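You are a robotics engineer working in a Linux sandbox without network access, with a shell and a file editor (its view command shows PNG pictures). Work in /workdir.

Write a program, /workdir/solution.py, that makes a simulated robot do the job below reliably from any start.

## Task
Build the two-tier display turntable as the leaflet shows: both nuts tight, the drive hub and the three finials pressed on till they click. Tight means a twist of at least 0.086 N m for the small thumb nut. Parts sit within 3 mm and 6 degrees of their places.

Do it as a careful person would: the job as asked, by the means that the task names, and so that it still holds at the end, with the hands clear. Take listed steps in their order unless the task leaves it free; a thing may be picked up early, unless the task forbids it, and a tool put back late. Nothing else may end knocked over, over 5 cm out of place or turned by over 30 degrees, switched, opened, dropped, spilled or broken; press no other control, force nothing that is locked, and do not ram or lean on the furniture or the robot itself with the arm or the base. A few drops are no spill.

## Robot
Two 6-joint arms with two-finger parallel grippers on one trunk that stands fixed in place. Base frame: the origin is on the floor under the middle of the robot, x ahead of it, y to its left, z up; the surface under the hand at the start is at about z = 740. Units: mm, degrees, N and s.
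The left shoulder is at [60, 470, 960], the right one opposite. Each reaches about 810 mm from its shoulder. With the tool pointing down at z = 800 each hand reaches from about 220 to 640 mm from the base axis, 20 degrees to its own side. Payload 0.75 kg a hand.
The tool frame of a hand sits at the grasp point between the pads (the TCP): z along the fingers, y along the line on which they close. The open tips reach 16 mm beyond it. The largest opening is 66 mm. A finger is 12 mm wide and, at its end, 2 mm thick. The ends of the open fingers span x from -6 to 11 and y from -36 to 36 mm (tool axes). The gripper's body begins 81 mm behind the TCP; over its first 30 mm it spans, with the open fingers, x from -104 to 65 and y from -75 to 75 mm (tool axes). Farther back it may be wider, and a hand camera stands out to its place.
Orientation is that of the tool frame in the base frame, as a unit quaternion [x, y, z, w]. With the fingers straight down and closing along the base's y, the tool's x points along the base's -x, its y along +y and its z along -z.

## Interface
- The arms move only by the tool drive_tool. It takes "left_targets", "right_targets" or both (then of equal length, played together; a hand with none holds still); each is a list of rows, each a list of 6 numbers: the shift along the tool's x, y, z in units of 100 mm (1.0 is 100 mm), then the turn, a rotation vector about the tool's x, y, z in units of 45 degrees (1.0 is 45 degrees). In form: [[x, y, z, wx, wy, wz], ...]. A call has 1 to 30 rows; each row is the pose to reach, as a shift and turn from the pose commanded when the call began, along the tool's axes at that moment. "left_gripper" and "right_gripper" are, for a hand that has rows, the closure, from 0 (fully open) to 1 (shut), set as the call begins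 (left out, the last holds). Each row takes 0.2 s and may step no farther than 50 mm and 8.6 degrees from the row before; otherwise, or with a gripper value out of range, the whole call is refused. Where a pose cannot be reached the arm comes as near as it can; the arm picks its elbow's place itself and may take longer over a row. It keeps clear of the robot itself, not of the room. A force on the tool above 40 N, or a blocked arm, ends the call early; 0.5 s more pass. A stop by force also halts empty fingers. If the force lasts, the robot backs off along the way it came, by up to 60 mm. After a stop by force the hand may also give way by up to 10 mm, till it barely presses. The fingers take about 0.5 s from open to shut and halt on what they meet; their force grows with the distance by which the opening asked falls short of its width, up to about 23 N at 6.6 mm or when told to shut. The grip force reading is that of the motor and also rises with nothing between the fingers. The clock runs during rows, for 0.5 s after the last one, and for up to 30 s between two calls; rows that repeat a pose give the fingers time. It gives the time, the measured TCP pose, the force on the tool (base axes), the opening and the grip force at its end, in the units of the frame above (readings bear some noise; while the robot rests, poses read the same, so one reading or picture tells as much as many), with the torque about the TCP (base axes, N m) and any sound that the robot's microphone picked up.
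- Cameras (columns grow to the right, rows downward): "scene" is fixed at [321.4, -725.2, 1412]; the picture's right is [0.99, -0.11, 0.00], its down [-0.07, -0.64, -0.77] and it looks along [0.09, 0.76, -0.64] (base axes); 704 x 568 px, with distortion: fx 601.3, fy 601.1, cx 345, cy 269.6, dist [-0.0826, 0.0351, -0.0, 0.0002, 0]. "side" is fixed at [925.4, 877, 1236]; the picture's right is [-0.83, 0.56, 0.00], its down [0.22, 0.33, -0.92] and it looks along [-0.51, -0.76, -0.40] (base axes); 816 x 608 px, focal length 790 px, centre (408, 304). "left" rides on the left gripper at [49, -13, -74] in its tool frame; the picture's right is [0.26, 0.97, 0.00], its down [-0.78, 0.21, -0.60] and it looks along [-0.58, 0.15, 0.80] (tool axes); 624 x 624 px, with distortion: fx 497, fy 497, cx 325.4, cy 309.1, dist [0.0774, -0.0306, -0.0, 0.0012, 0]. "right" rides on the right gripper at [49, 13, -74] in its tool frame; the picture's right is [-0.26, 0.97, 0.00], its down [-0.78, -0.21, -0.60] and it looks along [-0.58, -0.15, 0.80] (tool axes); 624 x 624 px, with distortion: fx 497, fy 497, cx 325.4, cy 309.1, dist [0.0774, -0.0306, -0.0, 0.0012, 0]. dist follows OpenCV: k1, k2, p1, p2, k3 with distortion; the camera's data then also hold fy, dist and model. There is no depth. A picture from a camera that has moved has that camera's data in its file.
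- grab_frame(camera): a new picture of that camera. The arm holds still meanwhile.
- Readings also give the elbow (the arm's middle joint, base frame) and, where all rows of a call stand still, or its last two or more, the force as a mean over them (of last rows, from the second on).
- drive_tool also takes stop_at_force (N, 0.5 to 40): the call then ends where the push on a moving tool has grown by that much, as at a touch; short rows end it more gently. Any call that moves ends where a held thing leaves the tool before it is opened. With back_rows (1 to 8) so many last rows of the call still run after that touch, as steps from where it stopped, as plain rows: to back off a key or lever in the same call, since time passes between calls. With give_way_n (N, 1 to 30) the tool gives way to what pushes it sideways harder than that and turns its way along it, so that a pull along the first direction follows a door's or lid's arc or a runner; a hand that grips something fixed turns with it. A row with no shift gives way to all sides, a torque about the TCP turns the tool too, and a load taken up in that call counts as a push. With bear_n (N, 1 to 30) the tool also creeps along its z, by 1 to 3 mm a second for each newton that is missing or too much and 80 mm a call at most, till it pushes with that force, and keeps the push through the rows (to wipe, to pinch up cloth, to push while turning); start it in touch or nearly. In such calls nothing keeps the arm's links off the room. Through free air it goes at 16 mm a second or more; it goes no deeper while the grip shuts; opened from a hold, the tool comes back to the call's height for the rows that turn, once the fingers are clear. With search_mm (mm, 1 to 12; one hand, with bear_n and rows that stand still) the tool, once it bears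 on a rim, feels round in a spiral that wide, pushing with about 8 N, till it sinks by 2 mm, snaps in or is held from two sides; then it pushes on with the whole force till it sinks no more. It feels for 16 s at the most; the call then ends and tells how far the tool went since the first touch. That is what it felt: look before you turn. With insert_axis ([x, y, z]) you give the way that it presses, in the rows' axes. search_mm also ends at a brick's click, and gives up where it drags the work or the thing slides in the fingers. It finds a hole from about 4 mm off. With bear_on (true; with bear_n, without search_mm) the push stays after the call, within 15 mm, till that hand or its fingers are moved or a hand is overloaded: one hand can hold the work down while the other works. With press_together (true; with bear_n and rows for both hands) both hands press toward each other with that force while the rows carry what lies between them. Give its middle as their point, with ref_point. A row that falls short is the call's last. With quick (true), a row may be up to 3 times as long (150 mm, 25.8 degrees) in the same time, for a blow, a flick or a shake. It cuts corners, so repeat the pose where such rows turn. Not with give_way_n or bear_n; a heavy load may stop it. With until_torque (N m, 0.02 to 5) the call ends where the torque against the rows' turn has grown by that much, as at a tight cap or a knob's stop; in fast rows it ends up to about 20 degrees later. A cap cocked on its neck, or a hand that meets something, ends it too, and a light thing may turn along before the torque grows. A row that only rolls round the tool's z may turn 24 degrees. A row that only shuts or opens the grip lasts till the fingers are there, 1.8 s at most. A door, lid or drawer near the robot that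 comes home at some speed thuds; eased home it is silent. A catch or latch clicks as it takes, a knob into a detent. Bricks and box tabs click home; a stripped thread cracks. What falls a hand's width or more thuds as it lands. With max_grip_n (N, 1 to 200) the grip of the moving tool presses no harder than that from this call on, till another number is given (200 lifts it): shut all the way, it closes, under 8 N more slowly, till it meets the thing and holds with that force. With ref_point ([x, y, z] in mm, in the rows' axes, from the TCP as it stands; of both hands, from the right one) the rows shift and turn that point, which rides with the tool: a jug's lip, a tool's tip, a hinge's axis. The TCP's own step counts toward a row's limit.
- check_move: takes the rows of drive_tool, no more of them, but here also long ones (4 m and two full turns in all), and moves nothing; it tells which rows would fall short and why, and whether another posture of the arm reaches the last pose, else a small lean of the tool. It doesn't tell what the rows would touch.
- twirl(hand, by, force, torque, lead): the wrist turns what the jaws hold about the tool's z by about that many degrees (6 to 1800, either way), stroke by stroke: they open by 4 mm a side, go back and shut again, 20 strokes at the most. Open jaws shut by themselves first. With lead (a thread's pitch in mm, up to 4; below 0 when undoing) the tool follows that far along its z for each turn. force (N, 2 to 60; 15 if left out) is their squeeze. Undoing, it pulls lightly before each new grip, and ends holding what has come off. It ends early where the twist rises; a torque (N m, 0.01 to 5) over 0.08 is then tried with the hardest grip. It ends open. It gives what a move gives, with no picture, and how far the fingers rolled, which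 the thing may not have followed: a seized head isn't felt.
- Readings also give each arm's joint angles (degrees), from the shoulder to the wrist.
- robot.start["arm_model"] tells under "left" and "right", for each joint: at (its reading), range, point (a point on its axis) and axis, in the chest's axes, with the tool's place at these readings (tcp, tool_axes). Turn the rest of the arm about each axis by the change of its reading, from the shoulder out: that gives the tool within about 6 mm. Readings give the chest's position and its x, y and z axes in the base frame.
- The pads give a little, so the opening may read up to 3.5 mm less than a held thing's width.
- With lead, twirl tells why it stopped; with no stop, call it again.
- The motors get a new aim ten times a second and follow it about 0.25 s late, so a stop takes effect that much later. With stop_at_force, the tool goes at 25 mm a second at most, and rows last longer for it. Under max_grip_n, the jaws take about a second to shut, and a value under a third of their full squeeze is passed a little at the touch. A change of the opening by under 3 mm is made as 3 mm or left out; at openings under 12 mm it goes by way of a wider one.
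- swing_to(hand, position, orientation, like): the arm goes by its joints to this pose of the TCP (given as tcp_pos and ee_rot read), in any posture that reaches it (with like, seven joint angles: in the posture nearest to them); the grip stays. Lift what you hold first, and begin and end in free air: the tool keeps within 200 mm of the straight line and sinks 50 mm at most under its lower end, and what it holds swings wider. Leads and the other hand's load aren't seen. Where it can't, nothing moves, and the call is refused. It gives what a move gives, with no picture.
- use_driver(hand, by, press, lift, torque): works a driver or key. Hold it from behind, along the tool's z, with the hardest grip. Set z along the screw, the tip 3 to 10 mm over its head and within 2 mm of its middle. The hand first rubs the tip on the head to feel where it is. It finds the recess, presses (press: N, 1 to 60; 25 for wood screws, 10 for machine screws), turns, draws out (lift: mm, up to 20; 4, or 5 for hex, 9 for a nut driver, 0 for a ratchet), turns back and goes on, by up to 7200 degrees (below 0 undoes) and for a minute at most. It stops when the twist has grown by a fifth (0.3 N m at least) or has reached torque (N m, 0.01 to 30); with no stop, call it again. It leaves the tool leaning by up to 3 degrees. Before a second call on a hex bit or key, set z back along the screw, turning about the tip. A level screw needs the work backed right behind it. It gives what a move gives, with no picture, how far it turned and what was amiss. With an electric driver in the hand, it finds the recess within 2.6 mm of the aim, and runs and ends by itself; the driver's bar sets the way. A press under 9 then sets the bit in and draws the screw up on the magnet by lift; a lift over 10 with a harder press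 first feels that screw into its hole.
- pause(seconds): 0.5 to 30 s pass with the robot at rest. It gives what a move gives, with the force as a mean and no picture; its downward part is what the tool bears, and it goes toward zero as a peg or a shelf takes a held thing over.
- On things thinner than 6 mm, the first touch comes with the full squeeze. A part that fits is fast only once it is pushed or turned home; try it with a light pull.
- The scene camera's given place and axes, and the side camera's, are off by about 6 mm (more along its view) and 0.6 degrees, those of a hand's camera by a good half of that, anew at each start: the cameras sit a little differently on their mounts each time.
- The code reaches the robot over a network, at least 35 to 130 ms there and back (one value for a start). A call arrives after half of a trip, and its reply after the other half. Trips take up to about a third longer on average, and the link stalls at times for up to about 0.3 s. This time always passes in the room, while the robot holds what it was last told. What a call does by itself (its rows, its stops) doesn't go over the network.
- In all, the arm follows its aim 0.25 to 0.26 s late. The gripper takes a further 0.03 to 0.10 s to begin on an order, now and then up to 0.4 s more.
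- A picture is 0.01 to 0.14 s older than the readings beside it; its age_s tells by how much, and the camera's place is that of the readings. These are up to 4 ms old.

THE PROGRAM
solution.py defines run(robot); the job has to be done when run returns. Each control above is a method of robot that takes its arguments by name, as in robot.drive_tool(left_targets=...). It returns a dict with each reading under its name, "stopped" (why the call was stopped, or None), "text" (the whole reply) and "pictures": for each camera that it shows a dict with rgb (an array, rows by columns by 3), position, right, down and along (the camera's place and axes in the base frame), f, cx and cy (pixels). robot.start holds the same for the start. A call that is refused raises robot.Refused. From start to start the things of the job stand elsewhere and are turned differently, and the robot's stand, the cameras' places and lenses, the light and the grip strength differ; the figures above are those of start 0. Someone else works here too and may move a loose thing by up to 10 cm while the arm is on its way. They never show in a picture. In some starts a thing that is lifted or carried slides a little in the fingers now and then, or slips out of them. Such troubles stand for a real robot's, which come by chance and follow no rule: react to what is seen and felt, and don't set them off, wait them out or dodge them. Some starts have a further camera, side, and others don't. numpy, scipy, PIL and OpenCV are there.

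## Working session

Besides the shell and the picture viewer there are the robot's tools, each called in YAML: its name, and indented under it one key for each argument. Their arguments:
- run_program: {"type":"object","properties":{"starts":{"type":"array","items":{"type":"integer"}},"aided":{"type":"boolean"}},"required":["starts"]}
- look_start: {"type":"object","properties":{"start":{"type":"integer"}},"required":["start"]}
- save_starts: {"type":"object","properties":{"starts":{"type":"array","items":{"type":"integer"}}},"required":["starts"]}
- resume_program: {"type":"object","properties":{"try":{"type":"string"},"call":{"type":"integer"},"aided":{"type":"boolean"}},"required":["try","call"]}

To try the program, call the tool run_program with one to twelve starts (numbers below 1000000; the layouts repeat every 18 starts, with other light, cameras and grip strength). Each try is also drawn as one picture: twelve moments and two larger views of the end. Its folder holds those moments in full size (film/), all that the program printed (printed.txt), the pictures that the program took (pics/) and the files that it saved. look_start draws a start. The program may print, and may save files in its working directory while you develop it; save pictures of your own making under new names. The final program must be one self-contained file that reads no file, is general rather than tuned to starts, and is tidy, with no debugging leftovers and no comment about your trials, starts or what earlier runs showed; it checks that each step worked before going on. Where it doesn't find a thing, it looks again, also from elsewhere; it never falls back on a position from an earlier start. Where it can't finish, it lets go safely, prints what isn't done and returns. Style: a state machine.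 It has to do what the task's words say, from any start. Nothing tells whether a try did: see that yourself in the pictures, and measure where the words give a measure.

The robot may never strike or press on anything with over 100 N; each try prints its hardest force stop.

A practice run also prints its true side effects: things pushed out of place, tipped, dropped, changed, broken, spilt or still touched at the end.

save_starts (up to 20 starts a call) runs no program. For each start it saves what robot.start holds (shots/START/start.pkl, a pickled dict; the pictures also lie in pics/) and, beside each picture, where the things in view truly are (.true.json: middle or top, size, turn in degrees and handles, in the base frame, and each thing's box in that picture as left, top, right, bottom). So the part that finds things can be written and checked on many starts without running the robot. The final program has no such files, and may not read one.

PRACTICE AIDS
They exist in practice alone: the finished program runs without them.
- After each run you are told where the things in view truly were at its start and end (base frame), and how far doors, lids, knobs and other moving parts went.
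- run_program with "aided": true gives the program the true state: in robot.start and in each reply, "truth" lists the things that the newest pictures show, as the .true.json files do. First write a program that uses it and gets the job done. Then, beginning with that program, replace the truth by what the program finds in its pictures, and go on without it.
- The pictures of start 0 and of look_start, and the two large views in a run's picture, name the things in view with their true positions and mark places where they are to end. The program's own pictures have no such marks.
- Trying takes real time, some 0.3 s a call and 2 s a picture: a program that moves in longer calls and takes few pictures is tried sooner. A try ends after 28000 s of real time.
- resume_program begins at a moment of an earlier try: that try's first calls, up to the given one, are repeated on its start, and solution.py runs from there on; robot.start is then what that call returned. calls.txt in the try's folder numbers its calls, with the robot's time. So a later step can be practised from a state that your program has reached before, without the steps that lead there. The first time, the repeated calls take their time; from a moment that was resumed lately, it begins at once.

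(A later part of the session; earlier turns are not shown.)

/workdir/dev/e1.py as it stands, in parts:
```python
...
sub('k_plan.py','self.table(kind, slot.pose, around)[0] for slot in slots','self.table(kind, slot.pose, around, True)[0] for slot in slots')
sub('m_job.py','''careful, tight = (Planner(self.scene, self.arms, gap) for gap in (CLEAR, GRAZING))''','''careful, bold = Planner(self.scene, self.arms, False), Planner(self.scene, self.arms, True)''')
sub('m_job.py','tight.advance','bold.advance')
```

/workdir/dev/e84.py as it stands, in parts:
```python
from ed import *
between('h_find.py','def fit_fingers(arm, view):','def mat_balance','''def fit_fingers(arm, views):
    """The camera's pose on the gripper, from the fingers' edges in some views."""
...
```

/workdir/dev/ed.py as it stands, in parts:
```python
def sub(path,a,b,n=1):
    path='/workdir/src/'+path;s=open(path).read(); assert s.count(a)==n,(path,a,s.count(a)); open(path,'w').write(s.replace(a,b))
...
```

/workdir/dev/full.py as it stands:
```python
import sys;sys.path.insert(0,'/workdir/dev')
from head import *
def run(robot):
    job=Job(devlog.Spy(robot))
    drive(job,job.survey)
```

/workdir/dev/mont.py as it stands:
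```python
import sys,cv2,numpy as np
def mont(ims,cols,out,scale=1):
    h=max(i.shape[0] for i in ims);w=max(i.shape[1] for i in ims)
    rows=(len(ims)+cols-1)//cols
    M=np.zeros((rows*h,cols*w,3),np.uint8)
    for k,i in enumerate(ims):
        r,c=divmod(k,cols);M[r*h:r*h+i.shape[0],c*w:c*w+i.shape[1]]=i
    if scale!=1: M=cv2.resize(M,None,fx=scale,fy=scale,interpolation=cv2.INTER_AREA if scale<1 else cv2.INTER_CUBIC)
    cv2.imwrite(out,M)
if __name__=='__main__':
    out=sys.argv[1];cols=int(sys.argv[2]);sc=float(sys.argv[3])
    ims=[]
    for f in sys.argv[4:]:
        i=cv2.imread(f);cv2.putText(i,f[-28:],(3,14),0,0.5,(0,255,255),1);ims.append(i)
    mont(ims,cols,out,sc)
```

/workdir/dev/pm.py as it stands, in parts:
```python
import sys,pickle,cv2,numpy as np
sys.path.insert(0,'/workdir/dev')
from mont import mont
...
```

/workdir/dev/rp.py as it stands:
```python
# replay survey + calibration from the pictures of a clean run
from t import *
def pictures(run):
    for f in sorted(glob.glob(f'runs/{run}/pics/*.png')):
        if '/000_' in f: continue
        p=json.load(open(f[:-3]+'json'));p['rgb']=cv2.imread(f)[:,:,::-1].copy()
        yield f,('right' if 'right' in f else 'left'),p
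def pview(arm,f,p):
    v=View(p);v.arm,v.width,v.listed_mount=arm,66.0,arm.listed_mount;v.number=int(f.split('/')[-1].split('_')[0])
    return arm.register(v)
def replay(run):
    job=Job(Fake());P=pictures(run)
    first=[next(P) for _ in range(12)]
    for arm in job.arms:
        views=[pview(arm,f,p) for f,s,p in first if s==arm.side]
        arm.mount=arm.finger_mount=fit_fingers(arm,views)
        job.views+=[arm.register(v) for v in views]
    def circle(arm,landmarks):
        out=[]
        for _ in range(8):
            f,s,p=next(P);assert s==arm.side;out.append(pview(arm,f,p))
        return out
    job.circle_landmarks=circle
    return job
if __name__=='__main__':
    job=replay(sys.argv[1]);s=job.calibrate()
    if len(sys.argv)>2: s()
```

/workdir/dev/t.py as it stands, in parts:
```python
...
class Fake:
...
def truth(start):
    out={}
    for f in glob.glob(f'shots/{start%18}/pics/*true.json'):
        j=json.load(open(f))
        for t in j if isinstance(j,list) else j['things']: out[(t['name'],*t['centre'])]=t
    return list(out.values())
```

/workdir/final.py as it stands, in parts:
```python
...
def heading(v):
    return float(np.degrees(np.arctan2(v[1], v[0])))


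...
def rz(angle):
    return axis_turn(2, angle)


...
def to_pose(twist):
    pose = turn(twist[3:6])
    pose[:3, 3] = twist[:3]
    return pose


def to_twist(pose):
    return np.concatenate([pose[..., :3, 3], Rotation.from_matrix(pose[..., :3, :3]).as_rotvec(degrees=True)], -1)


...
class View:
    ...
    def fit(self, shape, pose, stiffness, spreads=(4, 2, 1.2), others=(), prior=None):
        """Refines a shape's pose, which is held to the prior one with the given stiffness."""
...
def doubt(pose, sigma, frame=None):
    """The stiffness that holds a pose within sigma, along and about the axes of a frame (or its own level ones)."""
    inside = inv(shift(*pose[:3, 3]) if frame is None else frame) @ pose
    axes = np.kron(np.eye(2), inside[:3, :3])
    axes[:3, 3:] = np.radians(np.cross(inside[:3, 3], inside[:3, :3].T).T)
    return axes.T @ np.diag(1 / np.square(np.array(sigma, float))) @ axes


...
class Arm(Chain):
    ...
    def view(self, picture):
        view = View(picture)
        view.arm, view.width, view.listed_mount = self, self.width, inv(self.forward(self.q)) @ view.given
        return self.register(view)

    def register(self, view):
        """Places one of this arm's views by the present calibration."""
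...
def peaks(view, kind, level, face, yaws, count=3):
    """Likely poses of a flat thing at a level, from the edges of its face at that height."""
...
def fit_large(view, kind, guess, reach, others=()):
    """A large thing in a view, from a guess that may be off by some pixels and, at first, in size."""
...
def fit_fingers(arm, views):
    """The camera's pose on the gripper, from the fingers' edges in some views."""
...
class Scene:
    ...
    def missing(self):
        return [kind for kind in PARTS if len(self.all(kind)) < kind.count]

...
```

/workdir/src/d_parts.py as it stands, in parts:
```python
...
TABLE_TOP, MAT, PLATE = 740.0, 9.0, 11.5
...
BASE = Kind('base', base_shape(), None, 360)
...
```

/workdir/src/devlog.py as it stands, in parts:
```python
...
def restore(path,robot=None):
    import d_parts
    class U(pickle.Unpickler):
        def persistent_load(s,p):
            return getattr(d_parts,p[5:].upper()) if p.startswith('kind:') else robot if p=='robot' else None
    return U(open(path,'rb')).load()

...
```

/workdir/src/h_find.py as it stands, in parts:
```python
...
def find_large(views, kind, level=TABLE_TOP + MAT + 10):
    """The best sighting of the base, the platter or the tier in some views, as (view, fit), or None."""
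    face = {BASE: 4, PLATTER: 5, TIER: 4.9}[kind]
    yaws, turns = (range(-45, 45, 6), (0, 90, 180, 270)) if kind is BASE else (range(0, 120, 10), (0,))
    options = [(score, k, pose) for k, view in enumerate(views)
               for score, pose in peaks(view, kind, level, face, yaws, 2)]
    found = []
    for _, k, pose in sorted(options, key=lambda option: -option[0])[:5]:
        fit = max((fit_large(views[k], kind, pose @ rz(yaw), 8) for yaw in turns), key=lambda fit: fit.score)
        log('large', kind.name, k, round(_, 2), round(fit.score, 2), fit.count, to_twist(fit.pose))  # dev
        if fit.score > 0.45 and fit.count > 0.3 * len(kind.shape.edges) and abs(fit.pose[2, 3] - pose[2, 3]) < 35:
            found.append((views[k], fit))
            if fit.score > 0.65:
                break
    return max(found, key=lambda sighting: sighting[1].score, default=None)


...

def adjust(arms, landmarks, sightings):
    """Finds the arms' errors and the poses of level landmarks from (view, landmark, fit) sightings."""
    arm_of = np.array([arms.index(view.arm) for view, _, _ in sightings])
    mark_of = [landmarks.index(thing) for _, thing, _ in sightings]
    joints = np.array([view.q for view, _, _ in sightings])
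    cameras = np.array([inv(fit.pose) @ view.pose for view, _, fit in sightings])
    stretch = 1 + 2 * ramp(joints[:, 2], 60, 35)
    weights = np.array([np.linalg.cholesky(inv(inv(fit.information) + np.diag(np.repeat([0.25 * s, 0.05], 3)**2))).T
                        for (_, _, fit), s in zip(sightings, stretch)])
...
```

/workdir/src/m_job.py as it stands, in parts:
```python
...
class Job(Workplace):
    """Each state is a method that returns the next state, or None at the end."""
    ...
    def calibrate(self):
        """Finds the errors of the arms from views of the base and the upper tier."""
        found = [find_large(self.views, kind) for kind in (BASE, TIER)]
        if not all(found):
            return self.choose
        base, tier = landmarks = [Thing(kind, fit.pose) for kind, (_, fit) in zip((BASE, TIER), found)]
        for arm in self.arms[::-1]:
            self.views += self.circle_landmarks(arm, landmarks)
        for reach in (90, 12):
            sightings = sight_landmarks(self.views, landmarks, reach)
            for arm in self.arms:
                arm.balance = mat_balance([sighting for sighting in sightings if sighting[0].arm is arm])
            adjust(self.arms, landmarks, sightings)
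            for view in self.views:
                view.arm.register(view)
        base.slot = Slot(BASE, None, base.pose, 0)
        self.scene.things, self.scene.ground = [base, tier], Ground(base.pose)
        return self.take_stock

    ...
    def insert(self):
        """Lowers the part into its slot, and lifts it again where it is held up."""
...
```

```bash
cd /workdir && python - <<'E'
import glob,sys
sys.path.insert(0,'dev')
from mont import mont
import cv2
fs=[f for f in sorted(glob.glob('runs/060_start122/pics/*.png')) if 536<int(f.split('/')[-1][:3])<625]
print(len(fs))
ims=[]
for f in fs[-24:]:
    i=cv2.imread(f);cv2.putText(i,f[-14:],(3,30),0,1,(0,255,255),2);ims.append(i)
mont(ims,6,'/tmp/a.png',0.38)
E
sed -n 150,283p src/c_view.py
```

```text
10
        """Pixels of edge samples, and the edges' normals there."""
        points = apply(pose, edges.points)
        uv = self.project(points)
        along = unit(self.project(points + 0.1 * edges.tangents @ pose[:3, :3].T) - uv)
        return uv, np.c_[-along[:, 1], along[:, 0]]

    def profiles(self, edges, uv, normal, reach):
        """Edge strength and quality along each normal, at whole pixels from -reach to reach."""
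        steps = np.arange(-reach - 3, reach + 4)
        grid = uv[:, None] + steps[:, None] * normal[:, None]
        along = normal[:, None, ::-1] * [1.3, -1.3]
        lab = (sample(self.lab, grid) + sample(self.lab, grid + along) + sample(self.lab, grid - along)) / 3
        strength = np.linalg.norm(lab[:, 4:-2] - lab[:, 2:-4], axis=2)
        contrast = strength / (lab[:, 3:-3, 0] + 30)
        quality = contrast**2 / (contrast**2 + 0.07**2)
        for name, sign in edges.signs.items():
            rows = sign != 0
            quality[rows] *= self.border(name, grid[rows, 3:-3], (sign[:, None] * normal)[rows, None])
        return strength, quality

    def match(self, edges, pose, spread):
        """For each sample the best edge near it: its pixel, the normal and how good it is."""
        uv, normal = self.locate(edges, pose)
        reach = int(np.ceil(2.5 * spread)) + 1
        strength, quality = self.profiles(edges, uv, normal, reach)
        before, here, after = strength[:, :-2], strength[:, 1:-1], strength[:, 2:]
        peak = (here >= before) & (here > after)
        offset = np.arange(1 - reach, reach) + peak * 0.5 * (after - before) / np.maximum(
            2 * here - before - after, 1e-6)
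        quality = quality[:, 1:-1] * peak
        best = (np.arange(len(uv)), np.argmax(quality * np.exp(-0.5 * (offset / spread)**2), axis=1))
        return uv + offset[best][:, None] * normal, normal, quality[best]

    def agreement(self, edges, pose):
        """For each sample, how well an edge shows right there."""
        target, _, quality = self.match(edges, pose, 1.2)
        return quality * np.exp(-0.5 * ((target - self.locate(edges, pose)[0])**2).sum(1) / 1.2**2)

    def slide(self, shape, pose, reach, others=()):
        """Shifts a shape across the picture, by up to reach pixels, to where its edges fit best."""
        edges = self.edges(shape, pose, others)
        if len(edges.points) < 8:
            return pose, 0.0
        uv, normal = self.locate(edges, pose)
        offsets = np.arange(-reach, reach + 1, 2.0)
        moves = np.stack(np.meshgrid(offsets, offsets), -1).reshape(-1, 2)
        chosen, score = np.arange(0, len(uv), len(uv) // 200 + 1), 0
        for rows in np.array_split(chosen, min(len(moves) // 1000 + 1, 8)):
            grid = uv[rows, None] + moves
            a, b = (sample(self.lab, grid + 2 * side * normal[rows, None]) for side in (-1, 1))
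            contrast = np.linalg.norm(b - a, axis=2) / (0.5 * (a + b)[..., 0] + 30)
            quality = contrast**2 / (contrast**2 + 0.12**2)
            for name, sign in edges.signs.items():
                inward = (sign[:, None] * normal)[rows, None]
                quality *= np.where(sign[rows, None], self.border(name, grid, inward), 1)
            score += quality.sum(0) / len(chosen)
        centre = apply(pose, edges.points.mean(0))
        offset = centre - self.pose[:3, 3]
        ray = self.rays(self.project(centre) + moves[score.argmax()])
        return shift(*(ray * norm(offset) - offset)) @ pose, float(score.max())

    def fit(self, shape, pose, stiffness, spreads=(4, 2, 1.2), others=(), prior=None):
        """Refines a shape's pose, which is held to the prior one with the given stiffness."""
        prior = pose if prior is None else prior
        result = Fit(pose, 0.0, 0, stiffness)
        for i, spread in enumerate(spreads):
            if i in (0, len(spreads) - 1):
                edges = self.edges(shape, pose, others)
            if len(edges.points) < 8:
                return result
            target, normal, quality = self.match(edges, pose, spread)
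            for _ in range(4):
                in_camera = inv(self.pose) @ pose
                x = apply(in_camera, edges.points)
                miss = ((target - self.middle - self.f * x[:, :2] / x[:, 2:]) * normal).sum(1)
                push = np.c_[normal, -(normal * x[:, :2]).sum(1) / x[:, 2]] * self.f / x[:, 2:] @ in_camera[:3, :3]
                rows = np.c_[push, np.radians(np.cross(edges.points, push))]
                weight = quality / (1 + (miss / (0.5 * spread))**2)**2
                scale = 2.0 / (1 + weight.sum() / 60)
                information = scale * (rows.T * weight) @ rows + stiffness
                pull = scale * rows.T @ (weight * miss) - stiffness @ to_twist(inv(prior) @ pose)
                pose = pose @ to_pose(np.linalg.solve(information, pull))
        score = float(np.mean(quality * np.exp(-0.5 * (miss / 0.9)**2)))
        return Fit(pose, score, len(miss), information)


class Edges:
    """Edge samples of a shape in its own frame; signs tell on which side a colour lies."""

    def __init__(self, points, tangents, sides):
        self.points, self.tangents = points, tangents
        plain = (sides[0] == '') | (sides[1] == '')
        self.signs = {name: ((sides[1] == name).astype(int) - (sides[0] == name)) * ~(plain & (name == 'grey'))
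                      for name in set(np.r_[sides[0], sides[1]]) if name}
        self.signs = {name: sign for name, sign in self.signs.items() if sign.any()}


class Fit:
    """A fitted pose, the share of its edges that were found, their number, and the pose's information."""

    def __init__(self, pose, score, count, information):
        self.pose, self.score, self.count, self.information = pose, score, count, information
        self.rank = score


def doubt(pose, sigma, frame=None):
    """The stiffness that holds a pose within sigma, along and about the axes of a frame (or its own level ones)."""
    inside = inv(shift(*pose[:3, 3]) if frame is None else frame) @ pose
    axes = np.kron(np.eye(2), inside[:3, :3])
    axes[:3, 3:] = np.radians(np.cross(inside[:3, 3], inside[:3, :3].T).T)
    return axes.T @ np.diag(1 / np.square(np.array(sigma, float))) @ axes


def ramp(x, low, high):
    return np.clip((x - low) / (high - low), 0, 1)


def colour_likeness(name, rgb, balance):
    r, g, b = (rgb[..., i] * np.float32(balance[i]) + 4 for i in range(3))
    if name == 'blue':
        return ramp(b / r, 1.25, 1.7)
    if name == 'green':
        return ramp(g / np.maximum(r, b), 1.12, 1.4)
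    if name == 'red':
        return ramp(r / g, 1.5, 2.0) * ramp(b / g, 0.68, 0.82)
    if name == 'orange':
        return ramp(r / g, 1.45, 1.75) * ramp(b / g, 0.75, 0.62)
    if name == 'brass':
        return ramp(b / g, 0.66, 0.5) * ramp(r / g, 1.48, 1.33) * ramp(r / g, 0.85, 0.98)
    if name == 'black':
        return ramp(np.maximum(r, g), 95, 55)
    if name in ('grey', 'steel'):
        return ramp(b / r, 0.8, 0.96)
    raise KeyError(name)
```

View /tmp/a.png

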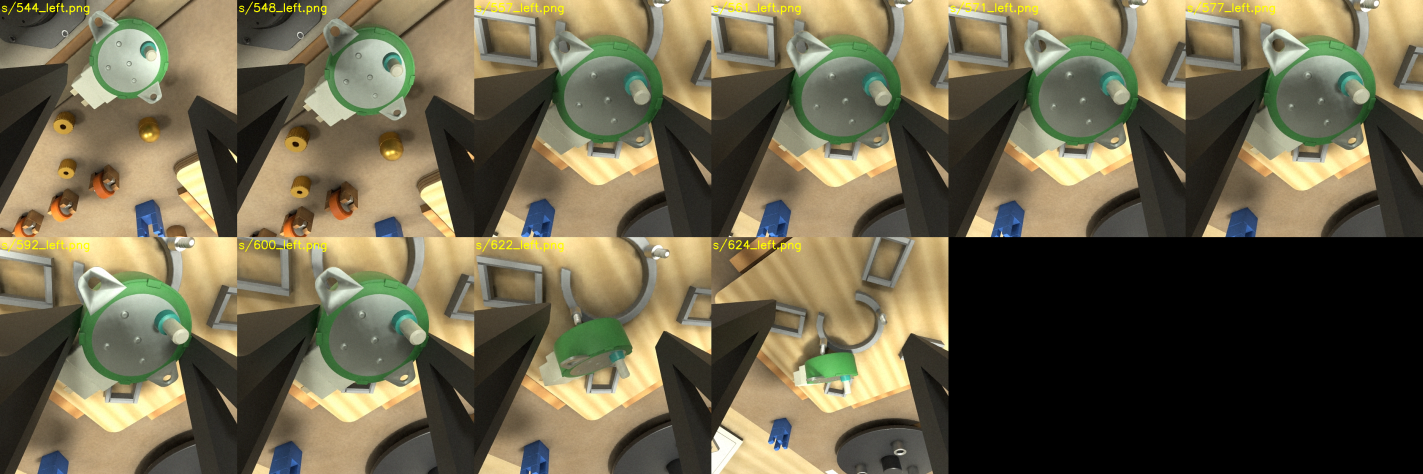

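```bash
cd /workdir && export OMP_NUM_THREADS=1 && cat > dev/rp3.py <<'E'
from rp import *
devlog.S['loud']=False
ref=devlog.restore(sorted(glob.glob('runs/061_start122/ck/*.pkl'))[0])
print([to_twist(a.listed_mount) for a in ref.arms],[to_twist(a.listed_mount) for a in Job(Fake()).arms])
rng=np.random.default_rng(0)
first=[x for x,_ in zip(pictures('060_start122'),range(12))]
for rep in range(10):
    job=Job(Fake())
    for arm,r in zip(job.arms,ref.arms):
        arm.listed_mount=r.listed_mount@to_pose(rng.normal(size=6)*np.repeat([.05,.02],3)*(rep>0))
        views=[pview(arm,f,p) for f,s,p in first if s==arm.side]
        arm.mount=arm.finger_mount=fit_fingers(arm,views)
        job.views+=[arm.register(v) for v in views]
    views=job.views
    options=[(score,k,pose) for k,view in enumerate(views) for score,pose in peaks(view,BASE,TABLE_TOP+MAT+10,4,range(-45,45,6),2)]
    for s,k,pose in sorted(options,key=lambda o:-o[0])[:2]:
        fits=[fit_large(views[k],BASE,pose@rz(y),8) for y in (0,90,180,270)]
        print(rep,k,round(s,3),[(round(f.score,3),f.count,round(heading(f.pose[:,0]))) for f in fits],fits[0].pose[:3,3])
E
python dev/rp3.py
```

```text
[array([ 48.96, -13.08, -73.11, -31.31, -23.99,  72.49]), array([ 48.83,  13.49, -73.06, -25.75, -33.51, 100.89])] [array([ 48.7 , -13.  , -73.3 , -31.16, -23.99,  72.46]), array([ 48.7 ,  13.  , -73.3 , -25.69, -33.36, 100.77])]
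0 3 0.325 [(0.57, 626, 3), (0.724, 583, 93), (0.716, 583, -177), (0.645, 672, -87)] [498.7  280.2  752.66]
0 2 0.319 [(0.881, 608, 3), (0.676, 660, 93), (0.722, 599, -177), (0.76, 577, -87)] [497.5  281.17 766.47]
1 3 0.325 [(0.57, 626, 3), (0.724, 583, 93), (0.716, 583, -177), (0.645, 672, -87)] [498.88 280.22 752.59]
1 2 0.32 [(0.881, 608, 3), (0.676, 660, 93), (0.722, 599, -177), (0.76, 577, -87)] [497.61 281.31 766.37]
2 3 0.325 [(0.57, 626, 3), (0.724, 583, 93), (0.716, 583, -177), (0.645, 672, -87)] [498.72 280.28 752.56]
2 2 0.32 [(0.881, 608, 3), (0.676, 660, 93), (0.722, 599, -177), (0.758, 577, -87)] [497.47 281.21 766.38]
3 3 0.324 [(0.57, 626, 3), (0.723, 583, 93), (0.716, 583, -177), (0.645, 672, -87)] [498.89 280.12 752.82]
3 2 0.317 [(0.881, 608, 3), (0.676, 660, 93), (0.722, 599, -177), (0.758, 577, -87)] [497.73 281.15 766.58]
4 3 0.325 [(0.57, 626, 3), (0.724, 583, 93), (0.716, 583, -177), (0.645, 672, -87)] [498.63 280.41 752.56]
4 2 0.319 [(0.881, 608, 3), (0.676, 660, 93), (0.722, 599, -177), (0.76, 577, -87)] [497.34 281.21 766.4 ]
5 3 0.325 [(0.57, 626, 3), (0.724, 583, 93), (0.716, 583, -177), (0.645, 672, -87)] [498.67 280.21 752.73]
5 2 0.318 [(0.881, 608, 3), (0.676, 660, 93), (0.722, 599, -177), (0.758, 577, -87)] [497.46 281.19 766.55]
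6 3 0.325 [(0.57, 626, 3), (0.724, 583, 93), (0.716, 583, -177), (0.645, 672, -87)] [498.74 280.37 752.68]
6 2 0.319 [(0.881, 608, 3), (0.676, 660, 93), (0.722, 599, -177), (0.758, 577, -87)] [497.45 281.24 766.5 ]
7 3 0.324 [(0.572, 626, 3), (0.724, 583, 93), (0.716, 583, -177), (0.645, 672, -87)] [498.87 280.16 752.75]
7 2 0.317 [(0.881, 608, 3), (0.676, 660, 93), (0.722, 599, -177), (0.76, 577, -87)] [497.69 281.17 766.56]
8 3 0.325 [(0.878, 591, 3), (0.724, 583, 93), (0.716, 583, -177), (0.645, 672, -87)] [496.89 286.79 766.36]
8 2 0.319 [(0.881, 608, 3), (0.676, 660, 93), (0.722, 599, -177), (0.76, 577, -87)] [497.44 281.16 766.39]
9 3 0.325 [(0.57, 626, 3), (0.724, 583, 93), (0.716, 583, -177), (0.645, 672, -87)] [498.82 280.2  752.65]
9 2 0.319 [(0.881, 608, 3), (0.676, 660, 93), (0.722, 599, -177), (0.76, 577, -87)] [497.6  281.25 766.44]
```

```bash
cd /workdir && export OMP_NUM_THREADS=1 && cat dev/ed.py && cat > /tmp/e.py <<'E'
import sys;sys.path.insert(0,'/workdir/dev')
from ed import *
sub('h_find.py','''    yaws, turns = (range(-45, 45, 6), (0, 90, 180, 270)) if kind is BASE else (range(0, 120, 10), (0,))
''','''    yaws = range(-45, 45, 6) if kind is BASE else range(0, 120, 10)
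''')
sub('h_find.py','''        fit = max((fit_large(views[k], kind, pose @ rz(yaw), 8) for yaw in turns), key=lambda fit: fit.score)
''','''        fit = fit_large(views[k], kind, pose, 8)
''')
sub('h_find.py','''def adjust(arms, landmarks, sightings):''','''def quarter_turn(sightings):
    """The turn with which the base, whose plate looks alike from four sides, fits all its sightings best."""
    def agreement(turn):
        poses = [(view, fit.pose @ turn) for view, thing, fit in sightings if thing.kind is BASE]
        return sum(view.fit(BASE.shape, pose, doubt(pose, [3] * 6)).score for view, pose in poses)

    log('turns', [round(agreement(rz(yaw)), 2) for yaw in range(0, 360, 90)])  # dev
    return max((rz(yaw) for yaw in range(0, 360, 90)), key=agreement)


def adjust(arms, landmarks, sightings):''')
sub('m_job.py','''            adjust(self.arms, landmarks, sightings)
''','''            adjust(self.arms, landmarks, sightings)
            base.pose = base.pose @ quarter_turn(sightings)
''')
E
python /tmp/e.py && cat > dev/rp4.py <<'E'
from rp import *
import m_job,h_find
turn=int(sys.argv[2])
orig=m_job.find_large
def fl(views,kind,*a):
    r=orig(views,kind,*a)
    if kind is BASE: r[1].pose=r[1].pose@rz(turn)
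    return r
m_job.find_large=fl
job=replay(sys.argv[1]);job.calibrate();print('BASE',to_twist(job.scene.things[0].pose))
E
for t in 0 90 180; do python dev/rp4.py 060_start122 $t | grep "turns\|BASE"; done; ls runs | wc -l; for d in runs/*; do [ -d $d/pics ] && echo -n "$(basename $d) "; done; df -h /workdir | tail -1
```

```text
def sub(path,a,b,n=1):
    path='/workdir/src/'+path;s=open(path).read(); assert s.count(a)==n,(path,a,s.count(a)); open(path,'w').write(s.replace(a,b))
def between(path,a,b,new):
    path='/workdir/src/'+path;s=open(path).read(); i=s.index(a); j=s.index(b,i) if b else len(s); open(path,'w').write(s[:i]+new+s[j:])
turns [9.2, 7.39, 7.42, 7.41]
turns [9.2, 7.39, 7.43, 7.42]
BASE [493.58 295.01 764.58  -0.01  -0.02   0.13]
turns [7.39, 7.42, 7.41, 9.2]
turns [9.2, 7.39, 7.43, 7.42]
BASE [493.57 295.03 764.61  -0.01  -0.02   0.13]
turns [7.42, 7.42, 9.2, 7.39]
turns [9.21, 7.39, 7.43, 7.42]
BASE [493.54 295.05 764.62  -0.01  -0.02   0.13]
191
044_start48 045_start48 046_start54 046_start55 046_start56 046_start57 046_start58 046_start59 046_start60 046_start61 047_start54 047_start62 047_start63 047_start64 047_start65 047_start66 047_start67 047_start68 048_start64 049_start64 050_start64 051_start69 051_start70 051_start71 051_start72 051_start73 051_start74 051_start75 051_start82 052_start82 053_start100 053_start76 053_start77 053_start78 053_start79 053_start80 053_start81 053_start83 054_start76 054_start84 054_start85 054_start86 054_start87 054_start88 054_start89 054_start90 055_start91 055_start92 055_start93 055_start94 055_start95 055_start96 055_start97 055_start98 056_start101 056_start102 056_start103 056_start104 056_start105 056_start106 056_start107 056_start99 057_start99 058_start99 059_start108 059_start109 059_start110 059_start111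 059_start112 059_start113 059_start114 059_start115 060_start116 060_start117 060_start118 060_start119 060_start120 060_start121 060_start122 060_start123 061_start122 /dev/vda        252G   33G   49G  40% /
```

```bash
cd /workdir && export OMP_NUM_THREADS=1 && cat > dev/rp5.py <<'E'
from rp import *
import io,contextlib,os,re
runs=[os.path.basename(d) for d in sorted(glob.glob('runs/*')) if os.path.isdir(d+'/pics') and d[5:8] in ('046','047','051','053','054','055','056','059','060','061')]
if len(sys.argv)>2: runs=[os.path.basename(d) for p in sys.argv[2:] for d in sorted(glob.glob(f'runs/{p}*'))]
for run in runs[int(sys.argv[1])::2]:
    out=io.StringIO()
    try:
        with contextlib.redirect_stdout(out):
            job=replay(run);job.calibrate()()
    except Exception as e:
        print(run,'EXC',repr(e),flush=True);continue
    t=out.getvalue();sc=job.scene;base=sc.things[0]
    tr=truth(int(run.split('start')[1]))
    first={k:re.findall(rf'large {k} \d+ \S+ (\S+)',t) for k in ('base','tier','platter')}
    turns=eval(re.findall(r'turns (.*)',t)[0])
    print(run,to_twist(base.pose)[[0,1,2,5]].round(),'margin',round(turns[0]/max(turns[1:]),2),'n',re.findall(r'calibrated (\d+)',t),list(first.values()),
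          'missing',[k.name for k in sc.missing()],'vague',[x.kind.name for x in sc.things if x.vague],flush=True)
E
(python dev/rp5.py 0 > /tmp/rp0.txt 2>&1 &) ; (python dev/rp5.py 1 > /tmp/rp1.txt 2>&1 &); cat dev/last.py; python dev/last.py 059 060
```

```text
import sys,glob
from PIL import Image,ImageDraw
runs=sorted(r for n in sys.argv[1:] for r in glob.glob(f'/workdir/runs/{n}_*'))
W=400
im=Image.new('RGB',(4*W,W*((len(runs)+3)//4)))
for i,r in enumerate(runs):
    p=sorted(glob.glob(r+'/pics/*.png')+glob.glob(r+'/pics/*.jpg'),key=lambda s:int(s.split('/')[-1].split('_')[0]))[-1]
    t=Image.open(p).convert('RGB').resize((W,W),Image.LANCZOS)
    ImageDraw.Draw(t).text((4,4),r.split('/')[-1]+' '+p.split('/')[-1],fill=(255,255,0))
    im.paste(t,(i%4*W,i//4*W))
im.save('/tmp/last.png')
```

View /tmp/last.png

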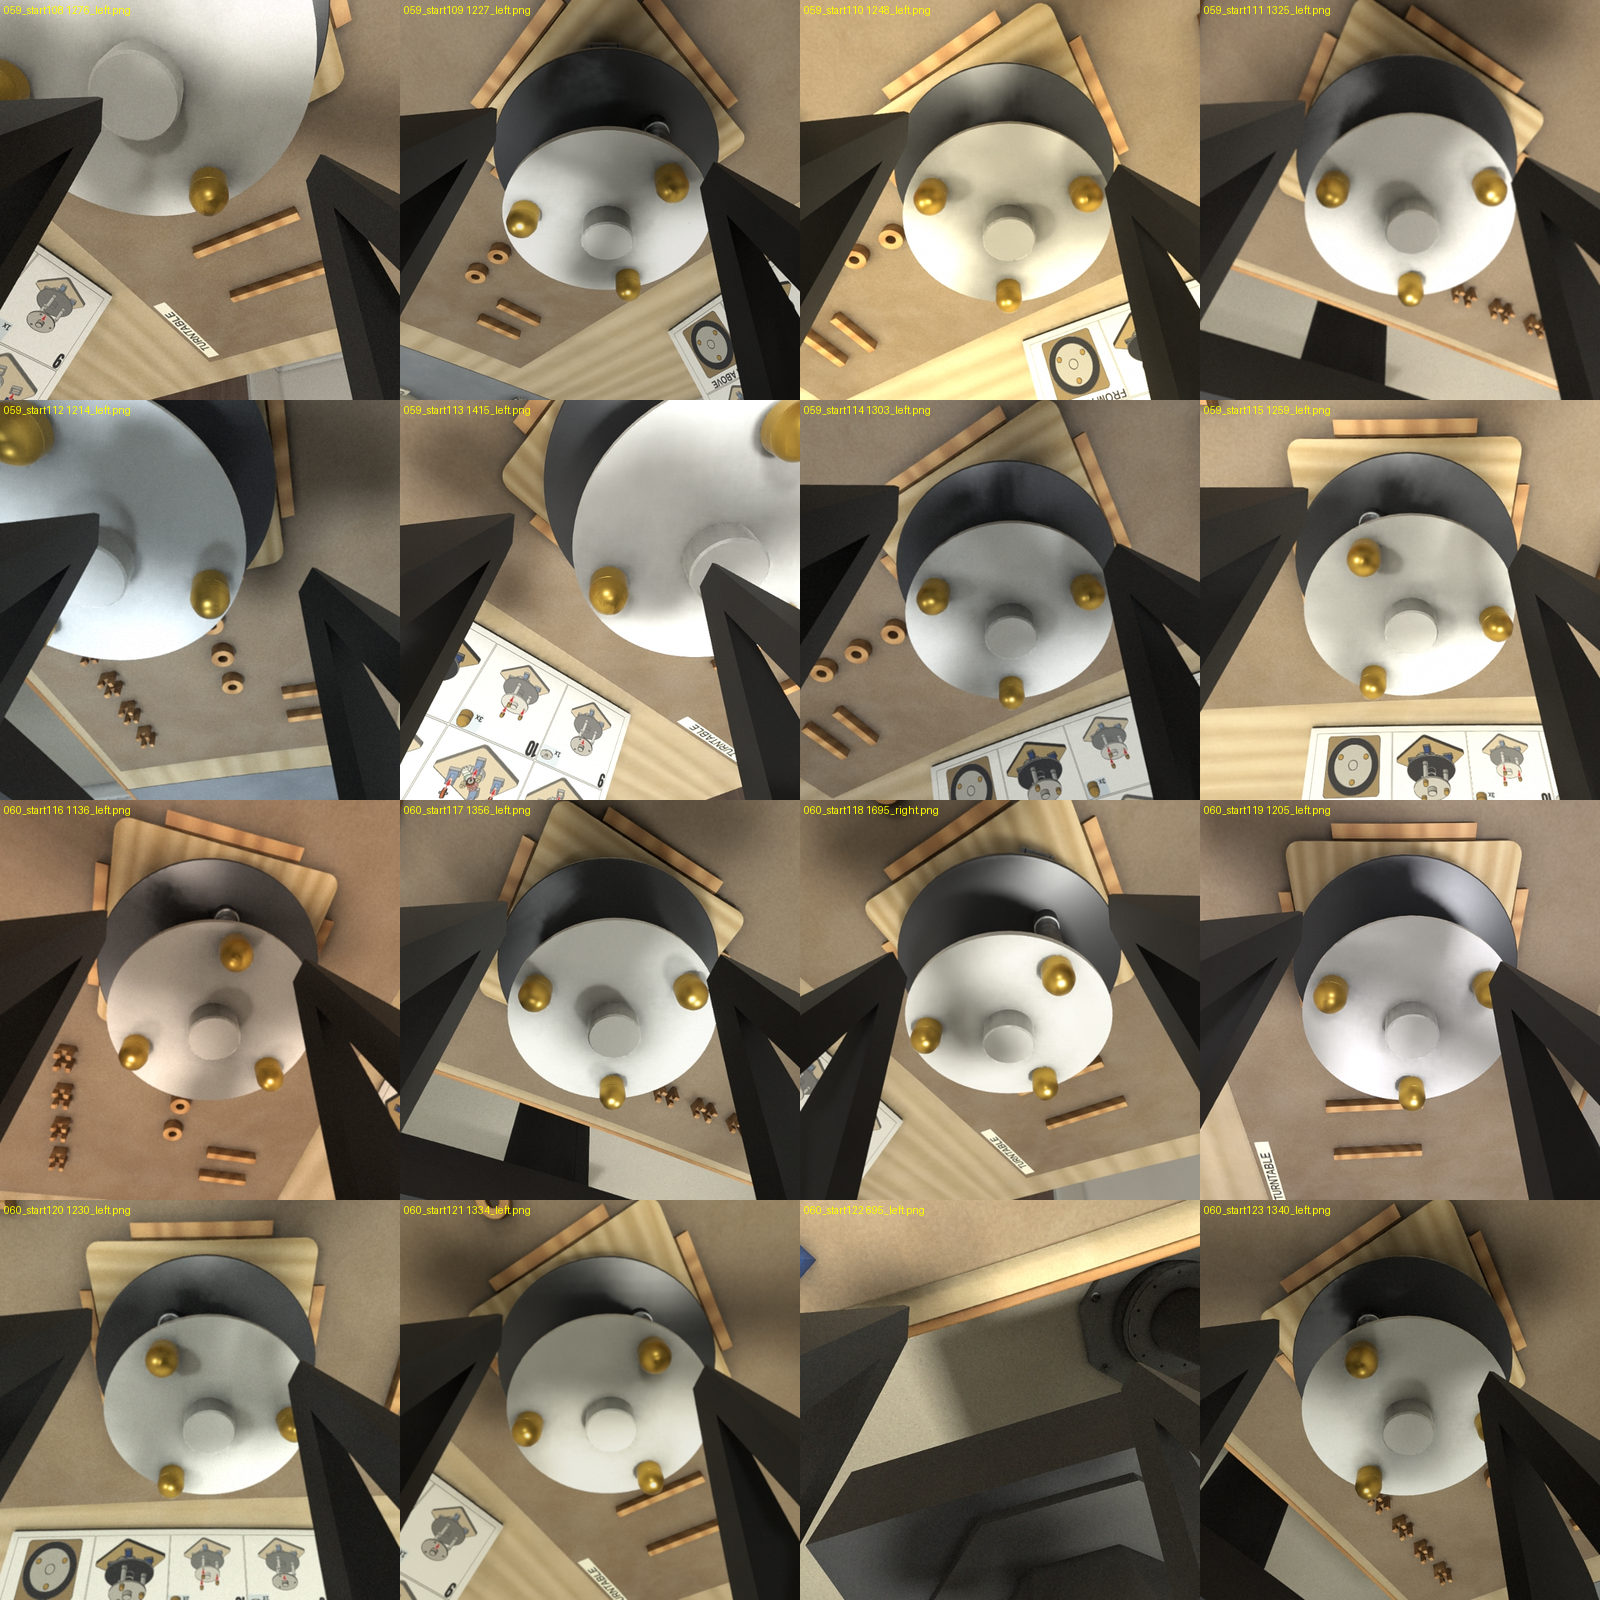

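```bash
cd /workdir && sleep 570; cat /tmp/rp0.txt /tmp/rp1.txt | sort | cut -c1-200
```

```text
046_start54 [486.  84. 758.  -1.] margin 1.26 n ['25', '25'] [['0.84'], ['0.78'], ['0.78']] missing [] vague ['nut', 'nut', 'finial']
046_start55 [492.  86. 761.  -0.] margin 1.25 n ['26', '26'] [['0.79'], ['0.78'], ['0.34', '0.36', '0.73']] missing [] vague []
046_start56 [445. 148. 763.   0.] margin 1.24 n ['27', '28'] [['0.86'], ['0.82'], ['0.67']] missing [] vague ['bracket']
046_start57 [490. 143. 761.   0.] margin 1.24 n ['27', '28'] [['0.82'], ['0.76'], ['0.23', '0.77']] missing [] vague ['bracket', 'finial', 'roller', 'roller']
046_start58 [442. 241. 760.  -0.] margin 1.24 n ['23', '23'] [['0.83'], ['0.72'], ['0.78']] missing [] vague ['roller', 'roller']
046_start59 [491. 188. 762.  -0.] margin 1.24 n ['25', '25'] [['0.8'], ['0.76'], ['0.29', '0.36', '0.7']] missing [] vague []
046_start60 [494. 145. 762.   0.] margin 1.24 n ['26', '26'] [['0.83'], ['0.76'], ['0.76']] missing [] vague ['nut']
046_start61 [490. 189. 764.   0.] margin 1.24 n ['26', '26'] [['0.83'], ['0.77'], ['0.28', '0.35', '0.33', '0.7']] missing [] vague []
047_start54 [486.  83. 759.  -1.] margin 1.26 n ['25', '25'] [['0.84'], ['0.78'], ['0.57', '0.36', '0.69']] missing [] vague ['nut', 'nut', 'finial']
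047_start62 [490. 301. 763.   1.] margin 1.22 n ['25', '24'] [['0.87'], ['0.81'], ['0.73']] missing [] vague []
047_start63 [488. 141. 762.  -0.] margin 1.23 n ['25', '25'] [['0.75'], ['0.78'], ['0.71']] missing [] vague []
047_start64 [495.  -9. 762.   0.] margin 1.22 n ['26', '25'] [['0.84'], ['0.71'], ['0.69']] missing [] vague ['roller', 'roller', 'roller']
047_start65 [490. 188. 761.   0.] margin 1.27 n ['24', '24'] [['0.83'], ['0.78'], ['0.27', '0.76']] missing [] vague ['nut', 'finial', 'roller', 'roller', 'roller', 'roller']
047_start66 [495. 195. 762.   1.] margin 1.25 n ['25', '25'] [['0.79'], ['0.82'], ['0.73']] missing [] vague ['motor']
047_start67 [538. 242. 763.   0.] margin 1.25 n ['24', '24'] [['0.85'], ['0.46', '0.69'], ['0.78']] missing [] vague ['nut']
047_start68 [492. 290. 765.  -0.] margin 1.21 n ['27', '25'] [['0.84'], ['0.8'], ['0.69']] missing ['bracket'] vague ['nut']
051_start69 [493. 192. 762.  -0.] margin 1.26 n ['25', '25'] [['0.82'], ['0.82'], ['0.74']] missing [] vague ['bracket', 'roller', 'roller', 'roller']
051_start70 [495. 185. 761.   0.] margin 1.26 n ['24', '24'] [['0.78'], ['0.79'], ['0.39', '0.28', '0.68']] missing [] vague ['motor']
051_start71 [490. 292. 761.   0.] margin 1.22 n ['25', '24'] [['0.85'], ['0.79'], ['0.81']] missing [] vague ['motor', 'finial']
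051_start72 [489.  87. 764.  -0.] margin 1.26 n ['24', '24'] [['0.82'], ['0.81'], ['0.51', '0.71']] missing [] vague ['nut', 'finial', 'roller', 'nut', 'roller']
051_start73 [494.  89. 762.  -0.] margin 1.25 n ['24', '24'] [['0.88'], ['0.81'], ['0.78']] missing [] vague ['bracket']
051_start74 [443. 148. 761.   1.] margin 1.26 n ['27', '27'] [['0.8'], ['0.87'], ['0.67']] missing [] vague ['bracket']
051_start75 [488. 140. 762.   0.] margin 1.24 n ['27', '26'] [['0.82'], ['0.75'], ['0.73']] missing [] vague ['bracket', 'finial']
051_start82 [494. -11. 763.  -0.] margin 1.24 n ['24', '23'] [['0.86'], ['0.79'], ['0.71']] missing [] vague []
053_start100 [493. -11. 764.  -0.] margin 1.23 n ['26', '25'] [['0.86'], ['0.79'], ['0.71']] missing [] vague ['roller']
053_start76 [442. 241. 758.  -0.] margin 1.25 n ['23', '23'] [['0.87'], ['0.8'], ['0.81']] missing [] vague ['bracket', 'roller', 'roller', 'roller', 'roller']
053_start77 [493. 186. 764.  -0.] margin 1.25 n ['25', '25'] [['0.82'], ['0.73'], ['0.27', '0.31', '0.32', '0.31', '0.7']] missing [] vague []
053_start78 [489. 135. 762.  -0.] margin 1.25 n ['25', '25'] [['0.81'], ['0.68'], ['0.77']] missing [] vague ['nut']
053_start79 [492. 190. 762.   0.] margin 1.25 n ['26', '26'] [['0.83'], ['0.76'], ['0.27', '0.39', '0.33', '0.74']] missing [] vague ['roller', 'roller', 'roller']
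053_start80 [491. 302. 763.   1.] margin 1.2 n ['24', '25'] [['0.85'], ['0.79'], ['0.72']] missing ['nut'] vague ['pillar', 'roller', 'roller', 'roller', 'roller']
053_start81 [491. 147. 762.   0.] margin 1.24 n ['26', '27'] [['0.76'], ['0.78'], ['0.28', '0.76']] missing [] vague []
053_start83 [497. 202. 763.   0.] margin 1.25 n ['24', '24'] [['0.82'], ['0.69'], ['0.57', '0.33', '0.7']] missing [] vague ['nut', 'finial', 'roller', 'roller', 'roller', 'roller']
054_start76 [441. 241. 758.  -0.] margin 1.24 n ['23', '23'] [['0.87'], ['0.8'], ['0.79']] missing [] vague ['bracket', 'roller', 'roller', 'roller', 'roller']
054_start84 [493. 196. 763.   1.] margin 1.24 n ['27', '26'] [['0.84'], ['0.83'], ['0.73']] missing [] vague ['motor']
054_start85 [541. 242. 763.  -0.] margin 1.24 n ['26', '26'] [['0.85'], ['0.81'], ['0.76']] missing [] vague ['nut']
054_start86 [491. 292. 762.   0.] margin 1.24 n ['24', '23'] [['0.81'], ['0.82'], ['0.68']] missing ['bracket'] vague ['nut', 'roller', 'roller']
054_start87 [492. 193. 759.   0.] margin 1.25 n ['25', '25'] [['0.82'], ['0.82'], ['0.73']] missing [] vague ['bracket']
054_start88 [494. 182. 759.  -0.] margin 1.25 n ['26', '27'] [['0.82'], ['0.79'], ['0.37', '0.28', '0.72']] missing [] vague ['motor']
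054_start89 [489. 289. 760.   0.] margin 1.24 n ['24', '24'] [['0.87'], ['0.77'], ['0.82']] missing [] vague ['motor', 'finial']
```

```bash
cd /workdir && for i in $(seq 56); do pgrep -f rp5.py >/dev/null || break; sleep 10; done; cat /tmp/rp0.txt /tmp/rp1.txt | sort | tail -n +40 | cut -c1-170
```

```text
054_start90 [485.  84. 764.  -0.] margin 1.25 n ['25', '25'] [['0.85'], ['0.83'], ['0.39', '0.73']] missing [] vague ['nut', 'nut', 'finial']
055_start91 [493.  88. 766.  -0.] margin 1.24 n ['25', '25'] [['0.88'], ['0.83'], ['0.39', '0.8']] missing [] vague ['bracket']
055_start92 [443. 148. 763.   0.] margin 1.24 n ['27', '27'] [['0.85'], ['0.83'], ['0.68']] missing [] vague ['bracket']
055_start93 [486. 137. 764.   0.] margin 1.23 n ['27', '28'] [['0.81'], ['0.78'], ['0.26', '0.73']] missing [] vague ['bracket', 'finial']
055_start94 [443. 241. 762.  -0.] margin 1.25 n ['22', '22'] [['0.86'], ['0.82'], ['0.77']] missing [] vague []
055_start95 [491. 188. 762.  -0.] margin 1.26 n ['24', '24'] [['0.83'], ['0.74'], ['0.22', '0.29', '0.36', '0.73']] missing [] vague ['roller', 'roller', 'roller', 'rolle
055_start96 [492. 141. 760.  -0.] margin 1.25 n ['25', '25'] [['0.8'], ['0.82'], ['0.77']] missing [] vague ['nut']
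055_start97 [491. 189. 762.   0.] margin 1.27 n ['25', '25'] [['0.81'], ['0.74'], ['0.29', '0.35', '0.34', '0.7']] missing [] vague ['bracket']
055_start98 [483. 306. 762.   1.] margin 1.21 n ['23', '24'] [['0.84'], ['0.74'], ['0.7']] missing [] vague ['roller', 'pillar', 'pillar', 'roller', 'roller']
056_start101 [485. 189. 762.   0.] margin 1.26 n ['25', '25'] [['0.77'], ['0.8'], ['0.28', '0.79']] missing [] vague ['nut']
056_start102 [492. 188. 764.   0.] margin 1.24 n ['24', '24'] [['0.88'], ['0.82'], ['0.77']] missing [] vague ['motor']
056_start103 [539. 243. 760.   1.] margin 1.24 n ['24', '24'] [['0.84'], ['0.79'], ['0.25', '0.75']] missing [] vague ['finial', 'nut', 'roller', 'roller', 'roller']
056_start104 [494. 292. 764.   0.] margin 1.24 n ['27', '26'] [['0.85'], ['0.83'], ['0.73']] missing [] vague ['nut']
056_start105 [495. 192. 763.  -0.] margin 1.25 n ['24', '24'] [['0.85'], ['0.75'], ['0.75']] missing [] vague ['bracket']
056_start106 [495. 185. 760.   0.] margin 1.25 n ['24', '24'] [['0.83'], ['0.8'], ['0.38', '0.3', '0.7']] missing [] vague ['motor']
056_start107 [491. 291. 760.   0.] margin 1.23 n ['24', '23'] [['0.87'], ['0.82'], ['0.81']] missing [] vague ['motor', 'finial']
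056_start99 [491. 144. 762.   0.] margin 1.25 n ['25', '25'] [['0.82'], ['0.84'], ['0.45', '0.21', '0.61', '0.6', '0.68']] missing [] vague []
059_start108 [492.  89. 767.  -0.] margin 1.24 n ['26', '26'] [['0.86'], ['0.79'], ['0.34', '0.72']] missing [] vague ['nut', 'nut']
059_start109 [491.  88. 764.  -0.] margin 1.26 n ['26', '26'] [['0.83'], ['0.78'], ['0.34', '0.72']] missing [] vague ['bracket']
059_start110 [441. 145. 760.   0.] margin 1.24 n ['27', '27'] [['0.86'], ['0.81'], ['0.28', '0.68']] missing [] vague ['bracket', 'roller', 'roller', 'roller', 'roller']
059_start111 [483. 132. 762.  -0.] margin 1.24 n ['26', '28'] [['0.73'], ['0.81'], ['0.27', '0.69']] missing [] vague ['bracket', 'finial', 'roller', 'roller', 'roller']
059_start112 [442. 241. 762.  -0.] margin 1.24 n ['23', '23'] [['0.86'], ['0.72'], ['0.75']] missing [] vague []
059_start113 [497. 188. 763.   0.] margin 1.27 n ['25', '25'] [['0.85'], ['0.72'], ['0.25', '0.29', '0.35', '0.31', '0.72']] missing [] vague ['roller', 'roller', 'roller
059_start114 [495. 144. 764.   0.] margin 1.25 n ['25', '27'] [['0.86'], ['0.79'], ['0.74']] missing [] vague ['nut']
059_start115 [490. 191. 762.   0.] margin 1.25 n ['25', '25'] [['0.83'], ['0.74'], ['0.3', '0.35', '0.78']] missing [] vague ['bracket', 'roller', 'roller']
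060_start116 [487. 303. 762.   1.] margin 1.22 n ['26', '27'] [['0.85'], ['0.77'], ['0.71']] missing [] vague []
060_start117 [490. 145. 763.   0.] margin 1.25 n ['26', '26'] [['0.81'], ['0.83'], ['0.21', '0.36', '0.77']] missing [] vague []
060_start118 [492. -12. 764.  -0.] margin 1.24 n ['25', '24'] [['0.87'], ['0.8'], ['0.7']] missing [] vague []
060_start119 [492. 192. 758.   0.] margin 1.26 n ['25', '25'] [['0.86'], ['0.83'], ['0.79']] missing [] vague ['nut']
060_start120 [496. 197. 767.   1.] margin 1.24 n ['27', '26'] [['0.78'], ['0.78'], ['0.69']] missing [] vague ['motor']
060_start121 [540. 239. 762.  -0.] margin 1.26 n ['23', '23'] [['0.82'], ['0.72'], ['0.74']] missing [] vague ['nut']
060_start122 [494. 295. 765.   0.] margin 1.24 n ['25', '25'] [['0.88'], ['0.72'], ['0.76']] missing [] vague ['nut', 'roller', 'roller']
060_start123 [494. 193. 761.   0.] margin 1.26 n ['25', '25'] [['0.85'], ['0.78'], ['0.26', '0.73']] missing [] vague ['bracket']
061_start122 [492. 295. 765.   0.] margin 1.24 n ['25', '25'] [['0.88'], ['0.72'], ['0.76']] missing [] vague ['nut', 'roller', 'roller']
```

```bash
cd /workdir && export OMP_NUM_THREADS=1 && cat > /tmp/e.py <<'E'
import sys;sys.path.insert(0,'/workdir/dev')
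from ed import *
sub('h_find.py','''in sorted(options, key=lambda option: -option[0])[:5]:''','''in sorted(options, key=lambda option: -option[0])[:8]:''')
E
python /tmp/e.py && python dev/build.py /workdir/bak/solution_062.py && cp -r src bak/src_062 && cp dev/full.py solution.py
```

```text
unused: []
undefined: []
2806 lines
```

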